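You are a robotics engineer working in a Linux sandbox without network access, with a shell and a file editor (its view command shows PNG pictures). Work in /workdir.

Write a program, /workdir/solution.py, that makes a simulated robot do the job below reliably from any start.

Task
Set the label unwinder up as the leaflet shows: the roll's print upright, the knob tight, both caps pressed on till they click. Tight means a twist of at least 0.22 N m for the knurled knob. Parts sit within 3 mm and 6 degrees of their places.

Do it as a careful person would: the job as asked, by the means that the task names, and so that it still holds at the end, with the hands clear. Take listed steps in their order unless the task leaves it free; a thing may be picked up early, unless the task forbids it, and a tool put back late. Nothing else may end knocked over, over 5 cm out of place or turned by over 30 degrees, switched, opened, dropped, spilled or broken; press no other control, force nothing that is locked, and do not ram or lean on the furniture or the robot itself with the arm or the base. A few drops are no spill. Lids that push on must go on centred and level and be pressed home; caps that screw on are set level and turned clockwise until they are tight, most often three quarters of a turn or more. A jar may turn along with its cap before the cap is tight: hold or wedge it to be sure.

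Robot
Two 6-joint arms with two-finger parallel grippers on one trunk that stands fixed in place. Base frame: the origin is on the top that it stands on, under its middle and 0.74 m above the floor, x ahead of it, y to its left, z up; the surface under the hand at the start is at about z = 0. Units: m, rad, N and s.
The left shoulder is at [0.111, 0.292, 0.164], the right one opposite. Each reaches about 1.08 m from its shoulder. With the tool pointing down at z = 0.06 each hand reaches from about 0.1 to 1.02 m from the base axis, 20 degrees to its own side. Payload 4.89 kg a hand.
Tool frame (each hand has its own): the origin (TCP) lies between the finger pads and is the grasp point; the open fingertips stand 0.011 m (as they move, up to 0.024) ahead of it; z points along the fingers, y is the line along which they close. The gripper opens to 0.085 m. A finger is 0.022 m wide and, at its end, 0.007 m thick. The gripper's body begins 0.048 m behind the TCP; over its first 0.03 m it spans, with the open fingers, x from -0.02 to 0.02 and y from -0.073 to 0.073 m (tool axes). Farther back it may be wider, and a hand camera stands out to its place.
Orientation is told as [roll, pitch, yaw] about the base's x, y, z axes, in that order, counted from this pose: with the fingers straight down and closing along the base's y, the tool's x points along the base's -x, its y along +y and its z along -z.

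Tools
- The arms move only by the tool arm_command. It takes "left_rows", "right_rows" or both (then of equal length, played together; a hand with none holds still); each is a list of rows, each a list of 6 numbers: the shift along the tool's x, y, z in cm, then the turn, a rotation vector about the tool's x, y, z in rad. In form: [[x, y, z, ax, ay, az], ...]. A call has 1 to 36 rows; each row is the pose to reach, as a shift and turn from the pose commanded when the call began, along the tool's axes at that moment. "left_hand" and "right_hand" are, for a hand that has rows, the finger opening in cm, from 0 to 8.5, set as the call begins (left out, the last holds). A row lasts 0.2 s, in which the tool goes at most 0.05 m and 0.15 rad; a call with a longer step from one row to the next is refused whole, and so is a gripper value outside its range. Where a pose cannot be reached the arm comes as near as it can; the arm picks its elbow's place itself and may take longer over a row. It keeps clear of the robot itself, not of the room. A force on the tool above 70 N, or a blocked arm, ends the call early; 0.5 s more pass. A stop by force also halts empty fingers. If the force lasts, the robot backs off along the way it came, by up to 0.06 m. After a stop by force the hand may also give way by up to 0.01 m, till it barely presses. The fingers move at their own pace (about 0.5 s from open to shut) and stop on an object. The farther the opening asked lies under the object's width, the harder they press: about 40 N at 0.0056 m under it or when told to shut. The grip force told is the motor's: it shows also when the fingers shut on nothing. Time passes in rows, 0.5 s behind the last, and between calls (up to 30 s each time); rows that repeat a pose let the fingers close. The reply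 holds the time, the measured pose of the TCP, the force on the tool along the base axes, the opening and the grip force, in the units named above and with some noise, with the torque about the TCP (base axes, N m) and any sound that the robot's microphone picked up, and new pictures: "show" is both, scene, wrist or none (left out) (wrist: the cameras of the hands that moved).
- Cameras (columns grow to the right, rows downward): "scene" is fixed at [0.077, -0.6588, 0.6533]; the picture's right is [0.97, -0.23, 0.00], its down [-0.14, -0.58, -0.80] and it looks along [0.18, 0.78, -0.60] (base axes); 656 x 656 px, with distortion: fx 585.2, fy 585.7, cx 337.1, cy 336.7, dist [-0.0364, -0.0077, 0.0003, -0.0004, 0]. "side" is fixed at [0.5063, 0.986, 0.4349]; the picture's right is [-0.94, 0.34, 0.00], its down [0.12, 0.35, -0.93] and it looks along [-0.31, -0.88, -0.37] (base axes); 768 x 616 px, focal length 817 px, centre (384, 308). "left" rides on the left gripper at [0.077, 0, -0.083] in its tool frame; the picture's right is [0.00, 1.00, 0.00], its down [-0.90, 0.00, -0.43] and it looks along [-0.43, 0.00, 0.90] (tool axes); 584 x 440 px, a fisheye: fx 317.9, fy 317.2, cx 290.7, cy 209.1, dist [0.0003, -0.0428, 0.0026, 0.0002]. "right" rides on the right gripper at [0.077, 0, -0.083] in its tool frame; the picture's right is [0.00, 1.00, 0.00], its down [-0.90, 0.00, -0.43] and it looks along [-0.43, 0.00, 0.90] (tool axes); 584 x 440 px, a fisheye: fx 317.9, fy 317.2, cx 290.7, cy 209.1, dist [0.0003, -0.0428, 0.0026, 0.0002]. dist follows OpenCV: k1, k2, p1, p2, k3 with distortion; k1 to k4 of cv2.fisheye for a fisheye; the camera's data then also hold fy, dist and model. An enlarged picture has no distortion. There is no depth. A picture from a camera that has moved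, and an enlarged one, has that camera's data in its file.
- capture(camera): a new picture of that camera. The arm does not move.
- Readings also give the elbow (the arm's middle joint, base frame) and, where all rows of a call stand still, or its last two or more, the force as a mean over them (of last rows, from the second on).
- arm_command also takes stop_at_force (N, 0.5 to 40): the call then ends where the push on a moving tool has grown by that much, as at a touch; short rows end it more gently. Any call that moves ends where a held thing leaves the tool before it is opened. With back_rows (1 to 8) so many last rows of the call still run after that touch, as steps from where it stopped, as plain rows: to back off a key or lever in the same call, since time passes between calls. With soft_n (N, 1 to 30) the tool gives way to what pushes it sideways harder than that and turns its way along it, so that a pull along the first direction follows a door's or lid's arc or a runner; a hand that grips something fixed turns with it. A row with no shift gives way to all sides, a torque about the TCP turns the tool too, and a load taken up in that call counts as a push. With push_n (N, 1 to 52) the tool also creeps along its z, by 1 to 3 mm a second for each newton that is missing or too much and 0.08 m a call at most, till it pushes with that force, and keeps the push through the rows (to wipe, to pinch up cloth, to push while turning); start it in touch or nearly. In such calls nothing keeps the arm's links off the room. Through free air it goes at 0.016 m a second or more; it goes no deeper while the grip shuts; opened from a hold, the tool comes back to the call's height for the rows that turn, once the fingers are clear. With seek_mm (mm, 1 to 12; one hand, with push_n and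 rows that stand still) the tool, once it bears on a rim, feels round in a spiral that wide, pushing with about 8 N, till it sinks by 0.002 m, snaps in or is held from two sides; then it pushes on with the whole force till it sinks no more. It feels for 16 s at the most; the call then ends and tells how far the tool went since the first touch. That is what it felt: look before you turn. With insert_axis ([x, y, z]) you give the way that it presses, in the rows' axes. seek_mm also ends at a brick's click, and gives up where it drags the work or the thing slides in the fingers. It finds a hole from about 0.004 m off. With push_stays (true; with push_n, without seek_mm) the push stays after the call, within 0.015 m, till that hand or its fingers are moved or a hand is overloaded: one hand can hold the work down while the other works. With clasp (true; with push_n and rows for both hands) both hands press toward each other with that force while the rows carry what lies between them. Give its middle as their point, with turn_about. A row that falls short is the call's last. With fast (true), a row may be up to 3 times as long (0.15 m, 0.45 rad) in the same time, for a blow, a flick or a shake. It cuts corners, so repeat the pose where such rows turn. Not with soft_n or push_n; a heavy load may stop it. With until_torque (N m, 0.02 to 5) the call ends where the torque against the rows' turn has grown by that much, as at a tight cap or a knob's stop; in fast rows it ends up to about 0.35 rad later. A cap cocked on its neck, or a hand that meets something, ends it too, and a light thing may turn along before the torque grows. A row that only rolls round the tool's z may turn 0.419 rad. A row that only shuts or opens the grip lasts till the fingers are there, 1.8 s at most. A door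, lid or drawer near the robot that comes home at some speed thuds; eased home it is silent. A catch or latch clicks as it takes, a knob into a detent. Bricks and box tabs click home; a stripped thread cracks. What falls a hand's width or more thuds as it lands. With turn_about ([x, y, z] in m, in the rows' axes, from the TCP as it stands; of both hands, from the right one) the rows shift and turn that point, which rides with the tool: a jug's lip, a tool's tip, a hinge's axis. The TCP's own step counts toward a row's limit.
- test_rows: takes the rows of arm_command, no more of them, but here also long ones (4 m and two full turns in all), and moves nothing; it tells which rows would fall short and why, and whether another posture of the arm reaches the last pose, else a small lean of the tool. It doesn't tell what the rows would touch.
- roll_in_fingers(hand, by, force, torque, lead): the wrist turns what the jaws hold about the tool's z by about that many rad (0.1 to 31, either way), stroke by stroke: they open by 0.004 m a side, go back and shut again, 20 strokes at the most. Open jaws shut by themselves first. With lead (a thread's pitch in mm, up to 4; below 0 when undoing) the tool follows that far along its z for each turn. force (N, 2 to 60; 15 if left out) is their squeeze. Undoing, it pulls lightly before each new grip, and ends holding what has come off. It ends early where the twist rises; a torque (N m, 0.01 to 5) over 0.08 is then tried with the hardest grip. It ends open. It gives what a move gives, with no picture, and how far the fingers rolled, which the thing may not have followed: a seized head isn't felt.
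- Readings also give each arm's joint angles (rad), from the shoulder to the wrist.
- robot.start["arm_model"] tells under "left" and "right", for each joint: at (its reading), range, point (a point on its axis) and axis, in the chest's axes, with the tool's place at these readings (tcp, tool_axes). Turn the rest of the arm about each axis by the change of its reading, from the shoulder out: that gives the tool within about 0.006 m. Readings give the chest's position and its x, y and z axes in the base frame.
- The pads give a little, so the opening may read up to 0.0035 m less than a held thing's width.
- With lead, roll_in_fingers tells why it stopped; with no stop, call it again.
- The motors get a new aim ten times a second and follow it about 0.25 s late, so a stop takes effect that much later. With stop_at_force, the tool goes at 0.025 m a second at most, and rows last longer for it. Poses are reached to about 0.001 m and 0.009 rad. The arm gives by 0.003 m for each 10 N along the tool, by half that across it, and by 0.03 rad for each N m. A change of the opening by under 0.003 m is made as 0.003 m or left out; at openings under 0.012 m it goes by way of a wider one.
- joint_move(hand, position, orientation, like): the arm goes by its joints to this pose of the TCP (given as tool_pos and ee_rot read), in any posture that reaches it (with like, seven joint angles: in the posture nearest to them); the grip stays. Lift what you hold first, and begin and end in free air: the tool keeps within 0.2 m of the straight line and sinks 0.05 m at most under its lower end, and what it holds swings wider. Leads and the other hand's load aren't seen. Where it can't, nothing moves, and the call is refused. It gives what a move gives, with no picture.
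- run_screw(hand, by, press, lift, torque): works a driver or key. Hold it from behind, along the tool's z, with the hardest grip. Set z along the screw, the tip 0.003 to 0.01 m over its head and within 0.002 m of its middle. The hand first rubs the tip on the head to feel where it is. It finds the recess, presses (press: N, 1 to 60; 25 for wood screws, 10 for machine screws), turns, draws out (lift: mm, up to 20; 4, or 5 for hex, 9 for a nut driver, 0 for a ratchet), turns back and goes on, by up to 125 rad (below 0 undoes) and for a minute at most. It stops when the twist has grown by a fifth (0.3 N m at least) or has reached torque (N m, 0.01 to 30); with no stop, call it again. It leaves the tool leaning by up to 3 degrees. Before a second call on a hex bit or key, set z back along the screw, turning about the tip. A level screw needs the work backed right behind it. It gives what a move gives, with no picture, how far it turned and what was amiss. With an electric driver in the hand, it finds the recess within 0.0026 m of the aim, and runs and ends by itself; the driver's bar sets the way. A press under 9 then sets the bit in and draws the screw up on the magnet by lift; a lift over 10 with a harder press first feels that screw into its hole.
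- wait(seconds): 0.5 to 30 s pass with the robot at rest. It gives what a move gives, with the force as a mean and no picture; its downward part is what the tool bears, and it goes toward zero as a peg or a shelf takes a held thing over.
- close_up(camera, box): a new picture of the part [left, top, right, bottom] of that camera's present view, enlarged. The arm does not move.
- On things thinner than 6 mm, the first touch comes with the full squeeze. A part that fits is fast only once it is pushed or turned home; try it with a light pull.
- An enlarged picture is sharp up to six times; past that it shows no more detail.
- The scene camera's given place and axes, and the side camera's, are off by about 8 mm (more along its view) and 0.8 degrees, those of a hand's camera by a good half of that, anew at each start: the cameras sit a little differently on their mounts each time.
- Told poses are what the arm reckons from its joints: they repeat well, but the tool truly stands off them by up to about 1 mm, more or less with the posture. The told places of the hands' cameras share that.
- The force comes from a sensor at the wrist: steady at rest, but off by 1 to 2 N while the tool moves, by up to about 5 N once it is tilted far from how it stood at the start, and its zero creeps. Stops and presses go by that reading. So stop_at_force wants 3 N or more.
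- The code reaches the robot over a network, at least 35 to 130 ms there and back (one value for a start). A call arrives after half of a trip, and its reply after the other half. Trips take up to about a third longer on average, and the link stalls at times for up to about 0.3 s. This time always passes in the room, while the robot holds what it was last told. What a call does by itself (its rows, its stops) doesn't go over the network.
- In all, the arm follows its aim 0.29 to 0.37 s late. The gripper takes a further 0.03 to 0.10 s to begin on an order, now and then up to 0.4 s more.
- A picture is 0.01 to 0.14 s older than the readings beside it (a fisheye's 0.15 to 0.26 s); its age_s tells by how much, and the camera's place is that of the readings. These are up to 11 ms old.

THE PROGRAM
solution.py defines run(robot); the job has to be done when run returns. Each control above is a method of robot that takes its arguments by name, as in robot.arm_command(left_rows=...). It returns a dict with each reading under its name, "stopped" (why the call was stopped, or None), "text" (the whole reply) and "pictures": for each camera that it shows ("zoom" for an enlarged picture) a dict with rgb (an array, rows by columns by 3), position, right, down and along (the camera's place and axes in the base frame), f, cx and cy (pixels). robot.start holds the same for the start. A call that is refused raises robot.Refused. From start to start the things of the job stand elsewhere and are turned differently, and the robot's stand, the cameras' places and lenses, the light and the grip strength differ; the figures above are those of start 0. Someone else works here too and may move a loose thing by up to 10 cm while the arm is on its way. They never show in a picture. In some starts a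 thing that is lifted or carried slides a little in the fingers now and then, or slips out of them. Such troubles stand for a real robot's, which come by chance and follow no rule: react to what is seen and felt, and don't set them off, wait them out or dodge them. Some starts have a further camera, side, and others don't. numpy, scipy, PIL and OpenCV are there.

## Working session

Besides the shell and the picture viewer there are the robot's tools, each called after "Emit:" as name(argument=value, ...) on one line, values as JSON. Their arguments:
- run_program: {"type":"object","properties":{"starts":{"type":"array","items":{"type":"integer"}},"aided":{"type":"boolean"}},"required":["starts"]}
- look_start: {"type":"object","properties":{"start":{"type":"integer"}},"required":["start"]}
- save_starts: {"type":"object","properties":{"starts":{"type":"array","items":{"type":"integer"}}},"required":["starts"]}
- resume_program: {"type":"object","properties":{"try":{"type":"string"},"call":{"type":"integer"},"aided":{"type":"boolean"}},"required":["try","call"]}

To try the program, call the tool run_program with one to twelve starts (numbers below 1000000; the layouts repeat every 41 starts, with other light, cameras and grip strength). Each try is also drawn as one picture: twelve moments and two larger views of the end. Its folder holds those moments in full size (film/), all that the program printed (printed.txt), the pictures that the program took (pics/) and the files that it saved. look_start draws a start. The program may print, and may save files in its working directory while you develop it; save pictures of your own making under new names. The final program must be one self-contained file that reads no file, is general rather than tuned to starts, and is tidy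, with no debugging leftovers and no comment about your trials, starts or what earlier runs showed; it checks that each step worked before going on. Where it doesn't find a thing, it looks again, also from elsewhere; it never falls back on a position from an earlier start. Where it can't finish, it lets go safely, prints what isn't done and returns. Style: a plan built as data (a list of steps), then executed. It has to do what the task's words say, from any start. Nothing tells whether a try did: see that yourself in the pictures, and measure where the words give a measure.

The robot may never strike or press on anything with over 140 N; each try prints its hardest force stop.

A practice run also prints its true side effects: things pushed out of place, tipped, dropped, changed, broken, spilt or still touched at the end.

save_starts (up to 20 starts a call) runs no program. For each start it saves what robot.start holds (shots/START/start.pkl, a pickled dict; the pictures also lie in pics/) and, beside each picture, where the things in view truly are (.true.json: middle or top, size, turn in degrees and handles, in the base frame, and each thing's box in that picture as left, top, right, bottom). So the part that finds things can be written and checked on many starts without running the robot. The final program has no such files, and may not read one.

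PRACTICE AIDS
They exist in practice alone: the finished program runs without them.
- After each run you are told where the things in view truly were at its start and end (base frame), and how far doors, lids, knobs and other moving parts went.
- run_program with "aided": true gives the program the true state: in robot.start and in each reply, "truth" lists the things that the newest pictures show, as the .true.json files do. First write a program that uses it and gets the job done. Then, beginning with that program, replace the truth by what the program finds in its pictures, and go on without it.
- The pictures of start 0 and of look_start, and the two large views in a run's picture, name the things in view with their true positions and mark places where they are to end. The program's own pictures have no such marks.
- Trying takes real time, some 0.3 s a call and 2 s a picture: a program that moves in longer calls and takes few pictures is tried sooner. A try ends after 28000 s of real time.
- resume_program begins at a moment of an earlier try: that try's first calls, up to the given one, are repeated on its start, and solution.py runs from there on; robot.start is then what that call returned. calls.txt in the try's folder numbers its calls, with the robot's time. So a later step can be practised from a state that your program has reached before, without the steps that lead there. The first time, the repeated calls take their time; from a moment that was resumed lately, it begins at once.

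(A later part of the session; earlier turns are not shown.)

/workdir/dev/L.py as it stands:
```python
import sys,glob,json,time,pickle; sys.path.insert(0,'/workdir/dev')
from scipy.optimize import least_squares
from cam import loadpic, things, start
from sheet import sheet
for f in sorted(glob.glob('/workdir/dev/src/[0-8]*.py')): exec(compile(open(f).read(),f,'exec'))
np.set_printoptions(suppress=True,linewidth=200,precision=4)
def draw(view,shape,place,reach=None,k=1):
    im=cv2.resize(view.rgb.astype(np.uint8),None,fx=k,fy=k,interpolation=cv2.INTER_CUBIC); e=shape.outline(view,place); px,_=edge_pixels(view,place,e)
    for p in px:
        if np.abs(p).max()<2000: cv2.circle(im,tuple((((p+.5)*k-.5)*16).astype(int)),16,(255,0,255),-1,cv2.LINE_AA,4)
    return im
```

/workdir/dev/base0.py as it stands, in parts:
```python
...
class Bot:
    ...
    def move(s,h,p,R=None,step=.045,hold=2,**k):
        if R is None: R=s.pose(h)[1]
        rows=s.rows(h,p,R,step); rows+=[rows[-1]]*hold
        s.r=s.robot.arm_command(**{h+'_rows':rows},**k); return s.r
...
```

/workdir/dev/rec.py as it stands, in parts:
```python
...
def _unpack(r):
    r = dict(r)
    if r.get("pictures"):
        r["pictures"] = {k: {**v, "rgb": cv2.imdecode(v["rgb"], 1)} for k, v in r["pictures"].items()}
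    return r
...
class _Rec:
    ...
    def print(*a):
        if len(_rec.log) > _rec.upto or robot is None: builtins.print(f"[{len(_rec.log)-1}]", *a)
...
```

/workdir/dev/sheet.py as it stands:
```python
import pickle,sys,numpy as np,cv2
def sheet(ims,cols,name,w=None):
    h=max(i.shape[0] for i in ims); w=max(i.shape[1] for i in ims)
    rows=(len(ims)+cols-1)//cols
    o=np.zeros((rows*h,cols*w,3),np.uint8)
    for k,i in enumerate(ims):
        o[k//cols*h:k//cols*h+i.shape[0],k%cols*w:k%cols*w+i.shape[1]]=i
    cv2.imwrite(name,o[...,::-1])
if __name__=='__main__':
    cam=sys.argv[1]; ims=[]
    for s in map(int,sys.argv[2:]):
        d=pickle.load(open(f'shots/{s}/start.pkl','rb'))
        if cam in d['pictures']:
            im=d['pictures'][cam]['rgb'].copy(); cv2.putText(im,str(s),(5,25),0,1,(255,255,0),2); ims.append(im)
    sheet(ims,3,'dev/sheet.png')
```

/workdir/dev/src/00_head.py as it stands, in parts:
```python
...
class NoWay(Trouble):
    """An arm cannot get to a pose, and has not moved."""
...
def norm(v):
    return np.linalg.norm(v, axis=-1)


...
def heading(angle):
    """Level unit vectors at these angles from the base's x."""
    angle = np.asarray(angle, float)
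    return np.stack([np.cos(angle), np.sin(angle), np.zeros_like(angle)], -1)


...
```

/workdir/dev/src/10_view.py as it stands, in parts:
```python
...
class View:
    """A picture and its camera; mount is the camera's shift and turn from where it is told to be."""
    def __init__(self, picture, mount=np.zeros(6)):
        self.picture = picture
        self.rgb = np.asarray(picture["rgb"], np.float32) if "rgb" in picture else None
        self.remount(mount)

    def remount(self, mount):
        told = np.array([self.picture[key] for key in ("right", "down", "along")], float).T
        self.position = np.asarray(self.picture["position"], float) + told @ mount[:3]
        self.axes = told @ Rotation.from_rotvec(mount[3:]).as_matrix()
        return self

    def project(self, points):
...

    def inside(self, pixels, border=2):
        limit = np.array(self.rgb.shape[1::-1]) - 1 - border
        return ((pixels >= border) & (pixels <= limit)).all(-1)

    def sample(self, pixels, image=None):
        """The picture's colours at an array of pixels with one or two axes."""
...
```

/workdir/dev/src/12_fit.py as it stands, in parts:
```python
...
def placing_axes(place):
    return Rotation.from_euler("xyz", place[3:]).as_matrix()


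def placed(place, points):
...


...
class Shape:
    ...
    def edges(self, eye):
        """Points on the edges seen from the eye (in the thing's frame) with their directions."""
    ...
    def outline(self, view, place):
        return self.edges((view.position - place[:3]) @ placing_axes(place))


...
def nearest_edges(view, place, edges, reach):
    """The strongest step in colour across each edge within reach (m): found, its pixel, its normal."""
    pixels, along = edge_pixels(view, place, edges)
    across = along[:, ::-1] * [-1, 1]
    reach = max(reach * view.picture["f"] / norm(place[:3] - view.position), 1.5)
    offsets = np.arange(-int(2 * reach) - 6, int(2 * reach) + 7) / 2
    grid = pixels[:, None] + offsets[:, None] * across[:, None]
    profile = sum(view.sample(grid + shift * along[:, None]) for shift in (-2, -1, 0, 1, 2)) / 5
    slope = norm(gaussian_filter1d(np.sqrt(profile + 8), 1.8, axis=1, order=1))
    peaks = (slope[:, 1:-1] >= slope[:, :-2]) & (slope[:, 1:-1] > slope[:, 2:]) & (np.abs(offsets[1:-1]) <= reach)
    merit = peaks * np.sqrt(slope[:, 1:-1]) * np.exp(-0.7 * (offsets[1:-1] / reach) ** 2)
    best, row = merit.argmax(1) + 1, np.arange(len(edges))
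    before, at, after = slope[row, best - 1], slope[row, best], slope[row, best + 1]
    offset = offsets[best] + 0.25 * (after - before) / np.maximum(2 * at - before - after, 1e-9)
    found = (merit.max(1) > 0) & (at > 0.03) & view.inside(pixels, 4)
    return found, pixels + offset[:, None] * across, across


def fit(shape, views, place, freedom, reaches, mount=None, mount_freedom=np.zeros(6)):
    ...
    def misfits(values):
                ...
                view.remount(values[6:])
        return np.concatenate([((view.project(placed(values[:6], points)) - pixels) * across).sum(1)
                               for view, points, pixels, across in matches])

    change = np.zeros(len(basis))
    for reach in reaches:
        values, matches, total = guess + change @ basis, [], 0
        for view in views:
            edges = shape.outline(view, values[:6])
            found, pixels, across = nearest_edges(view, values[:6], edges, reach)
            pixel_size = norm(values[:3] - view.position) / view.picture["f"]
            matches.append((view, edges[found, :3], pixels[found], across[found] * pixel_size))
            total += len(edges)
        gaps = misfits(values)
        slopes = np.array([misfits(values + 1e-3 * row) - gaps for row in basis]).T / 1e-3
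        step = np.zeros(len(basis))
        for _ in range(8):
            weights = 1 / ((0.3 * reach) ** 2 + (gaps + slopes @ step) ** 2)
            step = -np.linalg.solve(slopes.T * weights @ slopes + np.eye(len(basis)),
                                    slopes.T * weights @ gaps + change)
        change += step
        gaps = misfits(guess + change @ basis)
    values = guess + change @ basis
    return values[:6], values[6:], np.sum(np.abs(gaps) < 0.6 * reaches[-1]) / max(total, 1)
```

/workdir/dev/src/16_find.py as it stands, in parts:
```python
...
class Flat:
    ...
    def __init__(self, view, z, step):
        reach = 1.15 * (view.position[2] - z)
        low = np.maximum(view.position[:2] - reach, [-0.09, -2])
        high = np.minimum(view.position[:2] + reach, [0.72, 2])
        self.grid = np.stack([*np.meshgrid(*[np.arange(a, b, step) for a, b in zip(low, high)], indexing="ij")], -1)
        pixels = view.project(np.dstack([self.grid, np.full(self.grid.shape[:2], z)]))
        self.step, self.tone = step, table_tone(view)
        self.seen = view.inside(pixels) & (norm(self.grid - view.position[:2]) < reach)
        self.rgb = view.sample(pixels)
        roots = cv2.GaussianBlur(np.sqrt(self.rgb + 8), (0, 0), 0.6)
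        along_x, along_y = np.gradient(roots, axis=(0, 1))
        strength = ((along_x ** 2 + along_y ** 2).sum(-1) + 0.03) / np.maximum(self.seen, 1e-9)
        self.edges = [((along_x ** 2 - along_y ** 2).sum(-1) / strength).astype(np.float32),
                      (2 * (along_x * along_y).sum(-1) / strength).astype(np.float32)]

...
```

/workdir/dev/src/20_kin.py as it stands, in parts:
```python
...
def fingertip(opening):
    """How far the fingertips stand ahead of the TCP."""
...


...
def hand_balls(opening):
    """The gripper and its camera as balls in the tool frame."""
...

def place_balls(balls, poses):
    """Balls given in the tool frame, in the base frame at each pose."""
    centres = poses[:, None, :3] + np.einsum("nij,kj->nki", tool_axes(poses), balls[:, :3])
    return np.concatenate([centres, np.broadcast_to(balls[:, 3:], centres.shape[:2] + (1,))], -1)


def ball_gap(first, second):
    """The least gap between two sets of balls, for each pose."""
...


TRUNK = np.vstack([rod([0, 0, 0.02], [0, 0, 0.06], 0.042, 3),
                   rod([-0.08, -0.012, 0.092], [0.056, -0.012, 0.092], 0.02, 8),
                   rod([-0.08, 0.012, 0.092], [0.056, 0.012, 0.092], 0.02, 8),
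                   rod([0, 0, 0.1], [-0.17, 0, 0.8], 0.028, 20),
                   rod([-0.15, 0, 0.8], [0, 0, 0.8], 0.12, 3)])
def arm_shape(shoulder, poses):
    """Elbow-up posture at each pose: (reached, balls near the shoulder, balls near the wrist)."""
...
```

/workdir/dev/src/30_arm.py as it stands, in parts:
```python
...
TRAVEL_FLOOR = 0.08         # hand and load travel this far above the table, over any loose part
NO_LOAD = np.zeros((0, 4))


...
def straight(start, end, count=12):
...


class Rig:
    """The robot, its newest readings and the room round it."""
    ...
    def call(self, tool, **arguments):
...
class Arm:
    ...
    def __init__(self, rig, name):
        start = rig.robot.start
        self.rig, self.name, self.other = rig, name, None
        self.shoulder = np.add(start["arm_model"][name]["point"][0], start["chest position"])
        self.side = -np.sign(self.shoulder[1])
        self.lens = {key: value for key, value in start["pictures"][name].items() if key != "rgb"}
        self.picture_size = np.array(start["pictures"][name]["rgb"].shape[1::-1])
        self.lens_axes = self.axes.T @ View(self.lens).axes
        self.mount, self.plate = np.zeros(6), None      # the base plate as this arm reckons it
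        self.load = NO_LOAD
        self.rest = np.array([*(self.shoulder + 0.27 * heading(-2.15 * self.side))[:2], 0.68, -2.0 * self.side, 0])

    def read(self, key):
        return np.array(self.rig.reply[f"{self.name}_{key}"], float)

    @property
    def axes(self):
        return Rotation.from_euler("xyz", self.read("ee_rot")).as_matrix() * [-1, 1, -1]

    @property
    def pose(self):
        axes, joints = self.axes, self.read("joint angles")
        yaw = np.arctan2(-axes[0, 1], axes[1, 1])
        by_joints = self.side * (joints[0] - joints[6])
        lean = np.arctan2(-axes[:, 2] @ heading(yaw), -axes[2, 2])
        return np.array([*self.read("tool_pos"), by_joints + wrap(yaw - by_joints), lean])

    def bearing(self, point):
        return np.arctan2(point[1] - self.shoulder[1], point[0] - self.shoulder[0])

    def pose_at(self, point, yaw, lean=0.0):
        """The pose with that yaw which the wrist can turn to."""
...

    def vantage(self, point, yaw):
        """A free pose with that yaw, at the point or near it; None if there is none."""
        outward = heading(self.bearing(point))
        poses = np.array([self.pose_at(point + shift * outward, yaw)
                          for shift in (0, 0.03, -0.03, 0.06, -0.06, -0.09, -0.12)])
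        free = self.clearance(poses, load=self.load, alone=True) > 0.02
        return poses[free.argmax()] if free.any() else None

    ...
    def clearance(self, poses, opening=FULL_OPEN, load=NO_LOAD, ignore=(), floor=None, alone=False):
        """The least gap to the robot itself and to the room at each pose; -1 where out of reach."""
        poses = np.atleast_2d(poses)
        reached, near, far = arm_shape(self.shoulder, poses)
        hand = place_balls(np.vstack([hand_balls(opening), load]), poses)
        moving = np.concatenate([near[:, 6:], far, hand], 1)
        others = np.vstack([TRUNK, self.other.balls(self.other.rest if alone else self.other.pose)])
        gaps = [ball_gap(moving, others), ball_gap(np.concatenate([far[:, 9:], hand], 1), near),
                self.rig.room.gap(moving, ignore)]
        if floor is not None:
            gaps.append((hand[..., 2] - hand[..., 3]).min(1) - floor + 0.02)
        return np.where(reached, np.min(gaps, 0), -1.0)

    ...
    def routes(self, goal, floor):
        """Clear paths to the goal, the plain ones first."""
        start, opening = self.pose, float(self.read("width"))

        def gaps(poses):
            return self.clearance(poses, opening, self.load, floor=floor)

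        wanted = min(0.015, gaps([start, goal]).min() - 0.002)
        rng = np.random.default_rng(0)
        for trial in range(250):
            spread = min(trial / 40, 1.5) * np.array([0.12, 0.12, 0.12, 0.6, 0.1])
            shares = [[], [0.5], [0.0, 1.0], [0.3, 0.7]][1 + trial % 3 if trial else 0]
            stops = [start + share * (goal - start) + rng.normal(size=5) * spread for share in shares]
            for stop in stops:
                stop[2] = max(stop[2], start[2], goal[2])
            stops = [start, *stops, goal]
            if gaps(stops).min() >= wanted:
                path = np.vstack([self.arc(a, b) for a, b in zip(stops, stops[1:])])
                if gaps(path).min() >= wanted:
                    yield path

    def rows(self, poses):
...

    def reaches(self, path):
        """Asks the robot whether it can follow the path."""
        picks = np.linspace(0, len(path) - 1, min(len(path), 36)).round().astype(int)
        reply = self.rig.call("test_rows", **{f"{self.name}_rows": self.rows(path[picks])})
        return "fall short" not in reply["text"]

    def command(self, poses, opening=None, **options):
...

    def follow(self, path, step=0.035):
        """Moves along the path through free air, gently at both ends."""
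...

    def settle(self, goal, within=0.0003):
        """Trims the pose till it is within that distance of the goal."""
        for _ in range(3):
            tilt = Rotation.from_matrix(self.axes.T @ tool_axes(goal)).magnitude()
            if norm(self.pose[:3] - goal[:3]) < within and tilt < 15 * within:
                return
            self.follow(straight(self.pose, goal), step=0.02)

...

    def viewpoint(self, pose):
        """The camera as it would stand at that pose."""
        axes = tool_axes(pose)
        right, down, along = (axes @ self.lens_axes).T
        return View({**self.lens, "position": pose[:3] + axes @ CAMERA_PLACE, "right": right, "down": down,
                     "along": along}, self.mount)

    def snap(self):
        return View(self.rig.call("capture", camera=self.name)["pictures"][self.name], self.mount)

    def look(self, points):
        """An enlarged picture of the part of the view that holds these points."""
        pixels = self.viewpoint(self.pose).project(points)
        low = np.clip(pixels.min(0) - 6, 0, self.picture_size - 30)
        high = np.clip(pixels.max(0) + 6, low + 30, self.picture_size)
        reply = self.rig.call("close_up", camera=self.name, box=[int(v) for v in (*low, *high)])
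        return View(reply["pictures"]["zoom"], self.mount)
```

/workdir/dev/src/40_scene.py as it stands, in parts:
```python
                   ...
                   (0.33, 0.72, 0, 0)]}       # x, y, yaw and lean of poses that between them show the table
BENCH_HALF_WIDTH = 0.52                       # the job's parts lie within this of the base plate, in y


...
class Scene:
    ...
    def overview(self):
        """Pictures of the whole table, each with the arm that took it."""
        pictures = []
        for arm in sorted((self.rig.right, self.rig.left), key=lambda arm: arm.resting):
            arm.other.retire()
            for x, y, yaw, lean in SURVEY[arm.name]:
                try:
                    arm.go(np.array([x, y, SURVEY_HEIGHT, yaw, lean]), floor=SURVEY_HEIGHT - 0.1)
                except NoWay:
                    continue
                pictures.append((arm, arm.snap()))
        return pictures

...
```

```bash
cd /workdir; cat > dev/t12.py <<'E'
from L import *
import re,collections
D=pickle.load(open('runs/012_start0/D.pkl','rb'))
C=np.array([d[3] for d in D]); ok=np.array([d[4] for d in D])
for lo in np.arange(-.015,.04,.005):
    m=(C>=lo)&(C<lo+.005); print(round(lo,3),m.sum(),(~ok[m]).sum())
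def parts(sh,g):
    P=np.array([g]); r,near,far=arm_shape(sh,P); hand=place_balls(hand_balls(.05),P)
    G={'fore':far[:,:11],'w1':far[:,11:15],'w2':far[:,15:18],'w3':far[:,18:],'fing':hand[:,:8],'body':hand[:,8:11],'cab':hand[:,11:12],'cam':hand[:,12:]}
    N={'foot':near[:,:2],'col':near[:,2:6],'sh':near[:,6:10],'up':near[:,10:21],'trunk':TRUNK}
    o=[(ball_gap(G[a],N[b])[0],a,b) for a in G for b in N if not(a=='fore' and b!='trunk')]
    return sorted(o)[:2]
for d in D:
    if not d[4] and d[3]>.008:
        print(d[0],d[2].round(2),round(norm(d[2][:2]-d[1][:2]),3),round(d[3],3),[(round(g,3),a,b) for g,a,b in parts(d[1],d[2])],re.search(r'\(row \d+: ([^;]*;[^;)]*)',d[5]).group(1)[-52:])
E
python3 dev/t12.py | sed 's/np.float64//g'
```

```text
-0.015 38 21
-0.01 34 22
-0.005 74 55
0.0 99 70
0.005 109 84
0.01 76 52
0.015 41 19
0.02 46 2
0.025 47 1
0.03 46 0
0.035 50 0
left [ 0.12  0.17  0.04 -3.1   0.3 ] 0.255 0.009 [((0.009), 'w2', 'up'), ((0.014), 'w2', 'sh')]  meet the robot's body; short by 0.013 m and 0.0 rad
left [ 0.14  0.19  0.03 -0.15  0.  ] 0.239 0.01 [((0.01), 'w2', 'up'), ((0.019), 'w2', 'sh')]  meet the robot's body; short by 0.013 m and 0.0 rad
left [ 0.1   0.32  0.06  1.83 -0.5 ] 0.112 0.01 [((0.01), 'cab', 'sh'), ((0.016), 'fing', 'sh')]  meet the robot's body; short by 0.006 m and 0.0 rad
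left [0.11 0.11 0.04 1.32 0.3 ] 0.316 0.01 [((0.01), 'w2', 'up'), ((0.016), 'w2', 'sh')]  meet the robot's body; short by 0.017 m and 0.0 rad
left [ 0.09  0.2   0.05 -1.56  0.  ] 0.222 0.014 [((0.014), 'w2', 'up'), ((0.025), 'w2', 'sh')]  meet the robot's body; short by 0.012 m and 0.0 rad
left [ 0.21  0.31  0.03 -1.11  0.15] 0.188 0.009 [((0.009), 'w2', 'up'), ((0.021), 'w2', 'sh')]  meet the robot's body; short by 0.017 m and 0.0 rad
left [0.17 0.24 0.06 1.59 0.  ] 0.212 0.02 [((0.02), 'w2', 'up'), ((0.033), 'w2', 'sh')]  meet the robot's body; short by 0.006 m and 0.0 rad
left [0.19 0.23 0.04 1.02 0.3 ] 0.232 0.012 [((0.012), 'w2', 'up'), ((0.023), 'w1', 'col')] meet the robot's body; short by 0.01 m and 0.087 rad
left [0.1  0.19 0.04 0.35 0.15] 0.231 0.018 [((0.018), 'w2', 'up'), ((0.03), 'w2', 'sh')]  meet the robot's body; short by 0.006 m and 0.0 rad
left [ 0.21  0.28  0.05 -1.59  0.  ] 0.209 0.015 [((0.015), 'w2', 'up'), ((0.027), 'w1', 'col')]  meet the robot's body; short by 0.012 m and 0.0 rad
left [ 0.16  0.26  0.06 -2.24  0.15] 0.186 0.011 [((0.011), 'w2', 'up'), ((0.022), 'w1', 'col')]  meet the robot's body; short by 0.018 m and 0.0 rad
left [0.28 0.33 0.05 1.79 0.15] 0.236 0.014 [((0.014), 'w2', 'up'), ((0.026), 'w2', 'sh')]  meet the robot's body; short by 0.012 m and 0.0 rad
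left [ 0.26  0.36  0.03 -1.11  0.15] 0.21 0.014 [((0.014), 'w2', 'up'), ((0.024), 'w2', 'sh')]  meet the robot's body; short by 0.007 m and 0.0 rad
left [ 0.27  0.31  0.04  1.08 -0.3 ] 0.242 0.014 [((0.014), 'w2', 'up'), ((0.02), 'w2', 'sh')]  meet the robot's body; short by 0.005 m and 0.0 rad
left [ 0.28  0.45  0.06  1.76 -0.3 ] 0.219 0.013 [((0.013), 'w2', 'up'), ((0.022), 'w2', 'sh')]  meet the robot's body; short by 0.008 m and 0.0 rad
left [ 0.31  0.49  0.06  0.94 -0.15] 0.255 0.01 [((0.011), 'w2', 'up'), ((0.02), 'w2', 'sh')]  meet the robot's body; short by 0.012 m and 0.0 rad
left [ 0.23  0.39  0.03  2.36 -0.3 ] 0.171 0.015 [((0.015), 'w2', 'up'), ((0.027), 'w2', 'sh')]  meet the robot's body; short by 0.007 m and 0.0 rad
left [0.27 0.31 0.03 0.52 0.  ] 0.238 0.009 [((0.009), 'w2', 'up'), ((0.018), 'w2', 'sh')]  meet the robot's body; short by 0.014 m and 0.0 rad
left [ 0.26  0.42  0.06 -1.63 -0.5 ] 0.205 0.011 [((0.011), 'cab', 'sh'), ((0.026), 'cab', 'up')]  meet the robot's body; short by 0.004 m and 0.0 rad
left [ 0.27  0.41  0.05 -0.52  0.  ] 0.207 0.01 [((0.012), 'w2', 'up'), ((0.024), 'w1', 'col')]  meet the robot's body; short by 0.014 m and 0.0 rad
left [0.26 0.4  0.06 2.66 0.  ] 0.205 0.012 [((0.016), 'w2', 'up'), ((0.028), 'w1', 'col')]  meet the robot's body; short by 0.011 m and 0.0 rad
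left [0.25 0.37 0.06 1.95 0.  ] 0.196 0.015 [((0.015), 'w2', 'up'), ((0.02), 'fing', 'sh')] eet the robot's body; short by 0.004 m and 0.035 rad
left [ 0.29  0.36  0.06  0.85 -0.15] 0.24 0.014 [((0.014), 'w2', 'up'), ((0.024), 'w2', 'sh')]  meet the robot's body; short by 0.007 m and 0.0 rad
left [ 0.33  0.39  0.03  1.2  -0.5 ] 0.276 0.009 [((0.009), 'w2', 'up'), ((0.012), 'w2', 'sh')]  meet the robot's body; short by 0.004 m and 0.0 rad
left [0.28 0.34 0.04 1.8  0.  ] 0.234 0.013 [((0.013), 'w2', 'up'), ((0.022), 'w2', 'sh')] d meet the robot's body; short by 0.01 m and 0.0 rad
left [ 0.23  0.35  0.05 -1.72  0.5 ] 0.184 0.011 [((0.011), 'w2', 'up'), ((0.021), 'w2', 'sh')]  meet the robot's body; short by 0.008 m and 0.0 rad
left [ 0.35  0.46  0.05 -0.43 -0.3 ] 0.29 0.013 [((0.013), 'w2', 'up'), ((0.022), 'w2', 'sh')]  meet the robot's body; short by 0.011 m and 0.0 rad
left [0.25 0.52 0.04 2.08 0.  ] 0.216 0.009 [((0.009), 'w2', 'up'), ((0.02), 'w2', 'sh')]  meet the robot's body; short by 0.018 m and 0.0 rad
left [0.11 0.64 0.05 3.73 0.  ] 0.221 0.019 [((0.019), 'w2', 'up'), ((0.031), 'w2', 'sh')]  meet the robot's body; short by 0.005 m and 0.0 rad
left [ 0.17  0.52  0.02  3.89 -0.3 ] 0.148 0.01 [((0.01), 'w2', 'up'), ((0.017), 'cab', 'sh')]  meet the robot's body; short by 0.015 m and 0.0 rad
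left [ 0.17  0.56  0.03  3.12 -0.3 ] 0.182 0.009 [((0.009), 'w2', 'up'), ((0.019), 'w2', 'sh')]  meet the robot's body; short by 0.012 m and 0.0 rad
left [ 0.2   0.56  0.05 -0.31  0.  ] 0.201 0.01 [((0.01), 'w2', 'up'), ((0.02), 'w1', 'col')]  meet the robot's body; short by 0.026 m and 0.0 rad
left [ 0.15  0.71  0.03  0.72 -0.3 ] 0.307 0.01 [((0.01), 'w2', 'up'), ((0.016), 'w2', 'sh')]  meet the robot's body; short by 0.017 m and 0.0 rad
left [0.25 0.54 0.05 1.01 0.  ] 0.225 0.009 [((0.009), 'cam', 'sh'), ((0.02), 'cam', 'up')]  meet the robot's body; short by 0.031 m and 0.0 rad
left [0.13 0.61 0.06 3.94 0.  ] 0.202 0.015 [((0.015), 'w2', 'up'), ((0.026), 'w1', 'col')]  meet the robot's body; short by 0.029 m and 0.0 rad
left [ 0.3   0.6   0.04  1.42 -0.3 ] 0.301 0.011 [((0.011), 'w2', 'up'), ((0.015), 'w2', 'sh')]  meet the robot's body; short by 0.004 m and 0.0 rad
left [0.23 0.55 0.06 2.48 0.  ] 0.213 0.019 [((0.019), 'w2', 'up'), ((0.031), 'w2', 'sh')]  meet the robot's body; short by 0.006 m and 0.0 rad
left [ 0.23  0.54  0.05 -0.47  0.  ] 0.209 0.01 [((0.01), 'w2', 'up'), ((0.022), 'w2', 'sh')]  meet the robot's body; short by 0.017 m and 0.0 rad
left [ 0.26  0.52  0.03 -0.88 -0.3 ] 0.222 0.015 [((0.015), 'w2', 'up'), ((0.026), 'w1', 'col')] meet the robot's body; short by 0.02 m and 0.157 rad
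left [0.23 0.57 0.04 2.39 0.  ] 0.227 0.015 [((0.015), 'w2', 'up'), ((0.026), 'w2', 'sh')]  meet the robot's body; short by 0.007 m and 0.0 rad
left [0.22 0.58 0.05 3.37 0.  ] 0.223 0.018 [((0.018), 'w2', 'up'), ((0.029), 'w2', 'sh')]  meet the robot's body; short by 0.005 m and 0.0 rad
left [0.23 0.58 0.04 0.19 0.  ] 0.235 0.013 [((0.013), 'w2', 'up'), ((0.023), 'w2', 'sh')]  meet the robot's body; short by 0.008 m and 0.0 rad
left [ 0.27  0.53  0.03 -0.77  0.  ] 0.242 0.013 [((0.013), 'w2', 'up'), ((0.022), 'w2', 'sh')]  meet the robot's body; short by 0.007 m and 0.0 rad
left [0.24 0.62 0.04 3.13 0.3 ] 0.275 0.015 [((0.015), 'w2', 'up'), ((0.025), 'w2', 'sh')]  meet the robot's body; short by 0.008 m and 0.0 rad
left [0.26 0.53 0.04 2.2  0.  ] 0.227 0.009 [((0.009), 'w2', 'up'), ((0.018), 'w2', 'sh')]  meet the robot's body; short by 0.015 m and 0.0 rad
left [ 0.19  0.62  0.03 -0.21  0.  ] 0.237 0.01 [((0.01), 'w2', 'up'), ((0.019), 'w2', 'sh')]  meet the robot's body; short by 0.012 m and 0.0 rad
left [ 0.19  0.55  0.03  3.96 -0.15] 0.188 0.014 [((0.014), 'w2', 'up'), ((0.026), 'w2', 'sh')]  meet the robot's body; short by 0.011 m and 0.0 rad
left [ 0.19  0.65  0.05  0.2  -0.3 ] 0.265 0.012 [((0.012), 'w2', 'up'), ((0.023), 'w2', 'sh')]  meet the robot's body; short by 0.015 m and 0.0 rad
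left [ 0.26  0.55  0.04 -0.58 -0.15] 0.241 0.012 [((0.012), 'w2', 'up'), ((0.023), 'w2', 'sh')]  meet the robot's body; short by 0.012 m and 0.0 rad
left [ 0.21  0.57  0.04 -0.34  0.  ] 0.219 0.009 [((0.009), 'w2', 'up'), ((0.02), 'w2', 'sh')]  meet the robot's body; short by 0.015 m and 0.0 rad
left [0.24 0.6  0.03 2.7  0.15] 0.253 0.015 [((0.015), 'w2', 'up'), ((0.025), 'w2', 'sh')]  meet the robot's body; short by 0.005 m and 0.0 rad
left [0.22 0.61 0.03 2.83 0.15] 0.252 0.014 [((0.014), 'w2', 'up'), ((0.024), 'w2', 'sh')]  meet the robot's body; short by 0.007 m and 0.0 rad
right [ 0.14 -0.21  0.05 -1.51  0.  ] 0.22 0.015 [((0.015), 'w2', 'up'), ((0.026), 'w2', 'sh')] d meet the robot's body; short by 0.01 m and 0.0 rad
right [ 0.16 -0.25  0.05  1.93  0.15] 0.198 0.017 [((0.017), 'w2', 'up'), ((0.029), 'w2', 'sh')]  meet the robot's body; short by 0.006 m and 0.0 rad
right [ 0.2  -0.24  0.04 -0.95  0.15] 0.234 0.017 [((0.017), 'w2', 'up'), ((0.028), 'w2', 'sh')]  meet the robot's body; short by 0.007 m and 0.0 rad
right [ 0.15 -0.24  0.05  3.19  0.  ] 0.205 0.009 [((0.009), 'w2', 'up'), ((0.019), 'cab', 'sh')] d meet the robot's body; short by 0.02 m and 0.0 rad
right [ 0.23 -0.24  0.04  1.52 -0.15] 0.248 0.009 [((0.009), 'w2', 'up'), ((0.019), 'w2', 'sh')]  meet the robot's body; short by 0.018 m and 0.0 rad
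right [ 0.21 -0.26  0.05 -1.24  0.  ] 0.221 0.016 [((0.016), 'w2', 'up'), ((0.028), 'w2', 'sh')]  meet the robot's body; short by 0.007 m and 0.0 rad
right [ 0.16 -0.22  0.04  2.29  0.  ] 0.224 0.014 [((0.014), 'w2', 'up'), ((0.025), 'w2', 'sh')]  meet the robot's body; short by 0.011 m and 0.0 rad
right [ 0.11 -0.28  0.04  1.79  0.3 ] 0.151 0.011 [((0.011), 'w2', 'up'), ((0.02), 'cam', 'sh')]  meet the robot's body; short by 0.015 m and 0.0 rad
right [ 0.19 -0.25  0.06  1.51  0.  ] 0.216 0.019 [((0.019), 'w2', 'up'), ((0.031), 'w2', 'sh')]  meet the robot's body; short by 0.006 m and 0.0 rad
right [ 0.26 -0.47  0.04  0.81  0.15] 0.212 0.012 [((0.012), 'w2', 'up'), ((0.022), 'w2', 'sh')]  meet the robot's body; short by 0.011 m and 0.0 rad
right [ 0.29 -0.41  0.04  1.05  0.  ] 0.227 0.009 [((0.009), 'w2', 'up'), ((0.019), 'w2', 'sh')]  meet the robot's body; short by 0.015 m and 0.0 rad
right [ 0.2  -0.46  0.05 -2.4  -0.5 ] 0.144 0.015 [((0.015), 'w2', 'up'), ((0.028), 'w2', 'sh')]  meet the robot's body; short by 0.007 m and 0.0 rad
right [ 0.29 -0.35  0.04 -1.07 -0.15] 0.241 0.008 [((0.008), 'w2', 'up'), ((0.015), 'w2', 'sh')]  meet the robot's body; short by 0.014 m and 0.0 rad
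right [ 0.29 -0.41  0.03 -1.76  0.  ] 0.233 0.009 [((0.009), 'w2', 'up'), ((0.018), 'w2', 'sh')]  meet the robot's body; short by 0.014 m and 0.0 rad
right [ 0.27 -0.36  0.05  0.05  0.  ] 0.22 0.011 [((0.011), 'cam', 'sh'), ((0.013), 'w2', 'up')]  meet the robot's body; short by 0.022 m and 0.0 rad
right [ 0.29 -0.44  0.03  0.42  0.  ] 0.232 0.009 [((0.009), 'w2', 'up'), ((0.018), 'w2', 'sh')]  meet the robot's body; short by 0.014 m and 0.0 rad
right [ 0.25 -0.33  0.05  0.99  0.  ] 0.215 0.014 [((0.014), 'w2', 'up'), ((0.025), 'w2', 'sh')]  meet the robot's body; short by 0.012 m and 0.0 rad
right [ 0.29 -0.42  0.04  1.59  0.  ] 0.227 0.008 [((0.008), 'w2', 'up'), ((0.018), 'w2', 'sh')]  meet the robot's body; short by 0.015 m and 0.0 rad
right [ 0.28 -0.39  0.04  0.11  0.  ] 0.218 0.009 [((0.009), 'w2', 'up'), ((0.018), 'cam', 'sh')]  meet the robot's body; short by 0.017 m and 0.0 rad
right [ 0.28 -0.49  0.04 -1.85  0.  ] 0.228 0.009 [((0.009), 'w2', 'up'), ((0.019), 'w2', 'sh')]  meet the robot's body; short by 0.014 m and 0.0 rad
right [ 0.2  -0.47  0.05 -2.34 -0.5 ] 0.151 0.011 [((0.011), 'w2', 'up'), ((0.023), 'w2', 'sh')]  meet the robot's body; short by 0.012 m and 0.0 rad
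right [ 0.28 -0.46  0.04  1.85  0.  ] 0.223 0.012 [((0.012), 'w2', 'up'), ((0.023), 'w2', 'sh')]  meet the robot's body; short by 0.012 m and 0.0 rad
right [ 0.32 -0.41  0.03  1.05 -0.3 ] 0.257 0.009 [((0.009), 'w2', 'up'), ((0.02), 'w2', 'sh')]  meet the robot's body; short by 0.018 m and 0.0 rad
right [ 0.29 -0.43  0.03 -1.1   0.  ] 0.229 0.008 [((0.008), 'w2', 'up'), ((0.018), 'w2', 'sh')]  meet the robot's body; short by 0.017 m and 0.0 rad
right [ 0.27 -0.38  0.04 -1.5   0.  ] 0.213 0.008 [((0.008), 'w2', 'up'), ((0.019), 'w2', 'sh')]  meet the robot's body; short by 0.019 m and 0.0 rad
right [ 0.25 -0.34  0.06 -1.5   0.  ] 0.201 0.015 [((0.015), 'w2', 'up'), ((0.026), 'w1', 'col')]  meet the robot's body; short by 0.006 m and 0.0 rad
right [ 0.24 -0.51  0.06 -0.2   0.  ] 0.204 0.015 [((0.018), 'w2', 'up'), ((0.019), 'cam', 'sh')] d meet the robot's body; short by 0.01 m and 0.0 rad
right [ 0.24 -0.41  0.06  1.31  0.3 ] 0.183 0.009 [((0.009), 'w2', 'up'), ((0.021), 'w2', 'sh')]  meet the robot's body; short by 0.014 m and 0.0 rad
right [ 0.28 -0.4   0.05 -0.84  0.  ] 0.225 0.012 [((0.012), 'cam', 'sh'), ((0.017), 'w2', 'up')]  meet the robot's body; short by 0.031 m and 0.0 rad
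right [ 0.24 -0.5   0.05 -0.11  0.  ] 0.203 0.012 [((0.012), 'w2', 'up'), ((0.021), 'cam', 'sh')]  meet the robot's body; short by 0.015 m and 0.0 rad
right [ 0.29 -0.49  0.04  0.56 -0.15] 0.237 0.008 [((0.008), 'w2', 'up'), ((0.019), 'w2', 'sh')] d meet the robot's body; short by 0.02 m and 0.0 rad
right [ 0.26 -0.4   0.06 -2.71  0.  ] 0.2 0.013 [((0.013), 'w2', 'up'), ((0.024), 'w1', 'col')]  meet the robot's body; short by 0.027 m and 0.0 rad
right [ 0.28 -0.41  0.04  0.29  0.  ] 0.223 0.009 [((0.009), 'w2', 'up'), ((0.02), 'w2', 'sh')]  meet the robot's body; short by 0.015 m and 0.0 rad
right [ 0.24 -0.47  0.03 -3.02 -0.15] 0.19 0.008 [((0.008), 'w2', 'up'), ((0.019), 'w2', 'sh')]  meet the robot's body; short by 0.015 m and 0.0 rad
right [ 0.25 -0.55  0.03 -1.94  0.  ] 0.234 0.01 [((0.01), 'w2', 'up'), ((0.019), 'w2', 'sh')]  meet the robot's body; short by 0.013 m and 0.0 rad
right [ 0.09 -0.55  0.04 -0.61  0.5 ] 0.136 0.026 [((0.026), 'w2', 'up'), ((0.027), 'cam', 'col')]  meet the robot's body; short by 0.008 m and 0.0 rad
right [ 0.34 -0.57  0.04 -0.98 -0.3 ] 0.317 0.009 [((0.009), 'w2', 'up'), ((0.013), 'w2', 'sh')]  meet the robot's body; short by 0.008 m and 0.0 rad
right [ 0.08 -0.55  0.04 -0.85  0.5 ] 0.13 0.018 [((0.018), 'cam', 'sh'), ((0.018), 'cam', 'col')]  meet the robot's body; short by 0.013 m and 0.0 rad
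right [ 0.14 -0.6   0.06  0.08  0.  ] 0.201 0.016 [((0.016), 'w2', 'up'), ((0.027), 'w1', 'col')]  meet the robot's body; short by 0.018 m and 0.0 rad
right [ 0.1  -0.63  0.06 -1.14  0.  ] 0.211 0.017 [((0.017), 'w2', 'up'), ((0.024), 'cam', 'sh')] d meet the robot's body; short by 0.01 m and 0.0 rad
right [ 0.1  -0.61  0.05 -4.24  0.  ] 0.191 0.009 [((0.009), 'w2', 'up'), ((0.017), 'w1', 'col')] eet the robot's body; short by 0.006 m and 0.087 rad
right [ 0.17 -0.61  0.04 -2.84  0.3 ] 0.219 0.014 [((0.014), 'cam', 'sh'), ((0.02), 'w2', 'up')] meet the robot's body; short by 0.007 m and 0.07 rad
right [ 0.19 -0.58  0.05 -3.71  0.  ] 0.2 0.012 [((0.012), 'w2', 'up'), ((0.022), 'w1', 'col')]  meet the robot's body; short by 0.011 m and 0.0 rad
right [ 0.11 -0.52  0.04 -3.64 -0.5 ] 0.112 0.008 [((0.008), 'fing', 'foot'), ((0.017), 'w2', 'up')]  meet the robot's body; short by 0.009 m and 0.0 rad
right [ 0.24 -0.52  0.03 -2.71 -0.15] 0.211 0.011 [((0.011), 'w2', 'up'), ((0.021), 'w2', 'sh')] d meet the robot's body; short by 0.01 m and 0.0 rad
right [ 0.23 -0.5   0.03 -3.72 -0.15] 0.19 0.012 [((0.012), 'w2', 'up'), ((0.023), 'w2', 'sh')]  meet the robot's body; short by 0.012 m and 0.0 rad
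right [ 0.22 -0.58  0.04 -1.61  0.  ] 0.226 0.011 [((0.011), 'w2', 'up'), ((0.013), 'cam', 'sh')]  meet the robot's body; short by 0.014 m and 0.0 rad
right [ 0.12 -0.63  0.06 -1.21  0.  ] 0.217 0.021 [((0.021), 'cam', 'sh'), ((0.021), 'w2', 'up')]  meet the robot's body; short by 0.004 m and 0.0 rad
right [ 0.18 -0.6   0.04  0.73 -0.15] 0.219 0.019 [((0.019), 'w2', 'up'), ((0.032), 'w2', 'sh')]  meet the robot's body; short by 0.004 m and 0.0 rad
right [ 0.13 -0.6   0.05 -0.77  0.  ] 0.197 0.009 [((0.009), 'w2', 'up'), ((0.019), 'w1', 'col')]  meet the robot's body; short by 0.004 m and 0.0 rad
right [ 0.13 -0.64  0.04 -0.96  0.  ] 0.23 0.014 [((0.014), 'w2', 'up'), ((0.024), 'w2', 'sh')]  meet the robot's body; short by 0.008 m and 0.0 rad
right [ 0.15 -0.63  0.04 -3.82  0.  ] 0.231 0.014 [((0.014), 'w2', 'up'), ((0.024), 'w2', 'sh')]  meet the robot's body; short by 0.008 m and 0.0 rad
right [ 0.22 -0.51  0.04 -2.37 -0.5 ] 0.183 0.01 [((0.01), 'w2', 'up'), ((0.02), 'w2', 'sh')]  meet the robot's body; short by 0.008 m and 0.0 rad
right [ 0.16 -0.6   0.05 -3.61  0.  ] 0.202 0.012 [((0.012), 'w2', 'up'), ((0.023), 'w1', 'col')]  meet the robot's body; short by 0.024 m and 0.0 rad
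right [ 0.19 -0.62  0.03  0.95  0.  ] 0.241 0.012 [((0.012), 'w2', 'up'), ((0.021), 'w2', 'sh')] d meet the robot's body; short by 0.01 m and 0.0 rad
right [ 0.13 -0.64  0.04 -1.22  0.  ] 0.228 0.013 [((0.013), 'w2', 'up'), ((0.023), 'w2', 'sh')]  meet the robot's body; short by 0.011 m and 0.0 rad
right [ 0.19 -0.54  0.04 -3.71 -0.15] 0.174 0.012 [((0.012), 'w2', 'up'), ((0.023), 'w1', 'col')]  meet the robot's body; short by 0.014 m and 0.0 rad
```

```bash
cd /workdir; python3 - <<'E'
p='/workdir/dev/src/10_view.py'; s=open(p).read()
s=s.replace('''        self.remount(mount)

''','''        self.blind = None if self.rgb is None else np.zeros(self.rgb.shape[:2], np.uint8)
        self.remount(mount)

''',1)
s=s.replace('''    def inside(self, pixels, border=2):
        limit = np.array(self.rgb.shape[1::-1]) - 1 - border
        return ((pixels >= border) & (pixels <= limit)).all(-1)
''','''    def blot(self, corners):
        """Leaves out the part of the picture that a solid with these corners covers."""
        outline = cv2.convexHull(np.clip(self.project(corners), -9999, 9999).round().astype(np.int32))
        cv2.fillConvexPoly(self.blind, outline, 1)

    def shows(self, pixels):
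        inside = ((pixels >= 4) & (pixels <= np.array(self.rgb.shape[1::-1]) - 5)).all(-1)
        return inside & (self.sample(pixels, self.blind) == 0)
''',1)
open(p,'w').write(s)
p='/workdir/dev/src/12_fit.py'; s=open(p).read()
s=s.replace('''within reach (m): found, its pixel, its normal."""''','''within reach (m): found, its pixel, its normal."""''')
s=s.replace("found = (merit.max(1) > 0) & (at > 0.03) & view.inside(pixels, 4)\n    return found,","return (merit.max(1) > 0) & (at > 0.03),")
s=s.replace('''        return self.edges((view.position - place[:3]) @ placing_axes(place))
''','''        edges = self.edges((view.position - place[:3]) @ placing_axes(place))
        return edges[view.shows(view.project(placed(place, edges[:, :3])))]
''',1)
s=s.replace('''            edges = shape.outline(view, values[:6])
''','''            edges = shape.outline(view, values[:6])
            if len(edges) < 8:
                continue
''',1)
s=s.replace('''        gaps = misfits(values)
        slopes''','''        if not matches:
            return guess[:6], guess[6:], 0.0
        gaps = misfits(values)
        slopes''',1)
s=s.replace("/ max(total, 1)","/ total")
open(p,'w').write(s)
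p='/workdir/dev/src/16_find.py'; s=open(p).read()
s=s.replace("view.inside(pixels)","view.shows(pixels)")
open(p,'w').write(s)

p='/workdir/dev/src/20_kin.py'; s=open(p).read()
s=s.replace('''def place_balls(''','''def hand_solids(opening):
    """The corners of the solids of the gripper that its own camera sees, in the tool frame."""
    half, tip = opening / 2, fingertip(opening)
    pad = list(itertools.product((-0.012, 0.012), (half - 0.0005, half + 0.009), (tip - 0.04, tip + 0.001)))
    link = [*itertools.product((-0.02, 0.02), (half + 0.003, half + 0.024), (tip - 0.036,)),
            *itertools.product((-0.02, 0.02), (0.012, 0.35 * half + 0.058), (-0.06,))]
    palm = list(itertools.product((-0.02, 0.02), (-0.04, 0.04), (-0.07, -0.047)))
    return [np.array(solid) * [1, side, 1] for solid in (pad, link, palm) for side in (-1, 1)]


def place_balls(''',1)
open(p,'w').write(s)

p='/workdir/dev/src/30_arm.py'; s=open(p).read()
s=s.replace('''NO_LOAD = np.zeros((0, 4))
''','''OWN_MARGIN = 0.018          # the robot keeps an arm this far from its own links
BENCH_HALF_WIDTH = 0.52     # the job's parts lie within this of the base plate, in y
NO_LOAD = np.zeros((0, 4))
''',1)
s=s.replace('''        self.load = NO_LOAD
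''','''        self.hold = None
''',1)
s=s.replace('''    def bearing(self, point):''','''    @property
    def opening(self):
        return float(self.read("width"))

    @property
    def load(self):
        return self.hold.balls if self.hold else NO_LOAD

    def bearing(self, point):''',1)
s=s.replace('float(self.read("width"))\n\n        def gaps','self.opening\n\n        def gaps')
s=s.replace("ball_gap(np.concatenate([far[:, 9:], hand], 1), near),","ball_gap(np.concatenate([far[:, 9:], hand], 1), near) - OWN_MARGIN,")
s=s.replace("alone=True) > 0.02","alone=True) > 0.012")
s=s.replace("wanted = min(0.015,","wanted = min(0.012,")
a=s.index("    def settle("); b=s.index("    def viewpoint")
s=s[:a]+'''    def move(self, goal):
        self.follow(straight(self.pose, goal), step=0.025)

    def travel(self, goal, floor, onward=()):
        if self.clearance(goal, self.opening, self.load)[0] > -0.005:
            for path in itertools.islice(self.routes(goal, floor), 5):
                if self.reaches(path, onward):
                    self.follow(path)
                    return
        raise NoWay(f"the {self.name} arm finds no clear way")

    def go(self, goal, floor=TRAVEL_FLOOR, onward=()):
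        """Travels to the goal by a clear route, if the poses onward from it are in reach too."""
        self.other.retire()
        self.travel(goal, floor, onward)

    @property
    def resting(self):
        return norm(self.pose[:3] - self.rest[:3]) < 0.03

    def retire(self):
        """Folds the arm up beside its column, where it is in nobody's way."""
        if self.resting:
            return
        bearing = -self.side * max(-self.side * self.bearing(self.pose), -0.3)
        self.travel(self.pose_at([*(self.shoulder + 0.32 * heading(bearing))[:2], 0.5], bearing), TRAVEL_FLOOR)
        self.travel(self.rest, 0.4)

    def grip(self, opening):
        self.command([self.pose] * 2, opening)

'''+s[b:]
s=s.replace('''    def reaches(self, path):
        """Asks the robot whether it can follow the path."""
        picks = np.linspace(0, len(path) - 1, min(len(path), 36)).round().astype(int)
        reply = self.rig.call("test_rows", **{f"{self.name}_rows": self.rows(path[picks])})
''','''    def reaches(self, path, onward=()):
        """Asks the robot whether it can follow the path and go on to further poses."""
        picks = np.linspace(0, len(path) - 1, min(len(path), 33)).round().astype(int)
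        reply = self.rig.call("test_rows", **{f"{self.name}_rows": self.rows(np.array([*path[picks], *onward]))})
''',1)
s=s.replace('''    def snap(self):
        return View(self.rig.call("capture", camera=self.name)["pictures"][self.name], self.mount)
''','''    def view_of(self, picture):
        view = View(picture, self.mount)
        for corners in hand_solids(self.opening):
            view.blot(self.read("tool_pos") + corners @ self.axes.T)
        return view

    def snap(self):
        return self.view_of(self.rig.call("capture", camera=self.name)["pictures"][self.name])
''',1)
s=s.replace('return View(reply["pictures"]["zoom"], self.mount)','return self.view_of(reply["pictures"]["zoom"])')
open(p,'w').write(s)
p='/workdir/dev/src/40_scene.py'; s=open(p).read()
s=s.replace("BENCH_HALF_WIDTH = 0.52                       # the job's parts lie within this of the base plate, in y\n","")
s=s.replace("            arm.other.retire()\n","")
open(p,'w').write(s)
E
cat > dev/t13.py <<'E'
from L import *
import sys; exec(open('dev/rec.py').read().split('_run = run')[0])
log=pickle.load(open('runs/011_start0/log.pkl','rb'))
class FR: start=_unpack(log[0][2])
rig=Rig(FR); A=rig.left; A.mount=np.array([0.0016,-0.0031,-0.0056,-0.0005,-0.0013,0.0034]); ims=[]
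for i in (78,80,85,97,114,131,110,136):
    rig.reply=[r for n,k,r in log[:i] if 'left_tool_pos' in r][-1]
    v=A.view_of(_unpack(log[i][2])['pictures']['zoom']); im=np.clip(v.rgb*1.6,0,255).astype(np.uint8).copy()
    cv2.drawContours(im,cv2.findContours(v.blind,cv2.RETR_LIST,1)[0],-1,(255,0,255),2); ims.append(cv2.resize(im,None,fx=.5,fy=.5,interpolation=cv2.INTER_AREA))
sheet(ims,4,'dev/sheet.png')
E
python3 dev/t13.py
```

```text
(no output)
```

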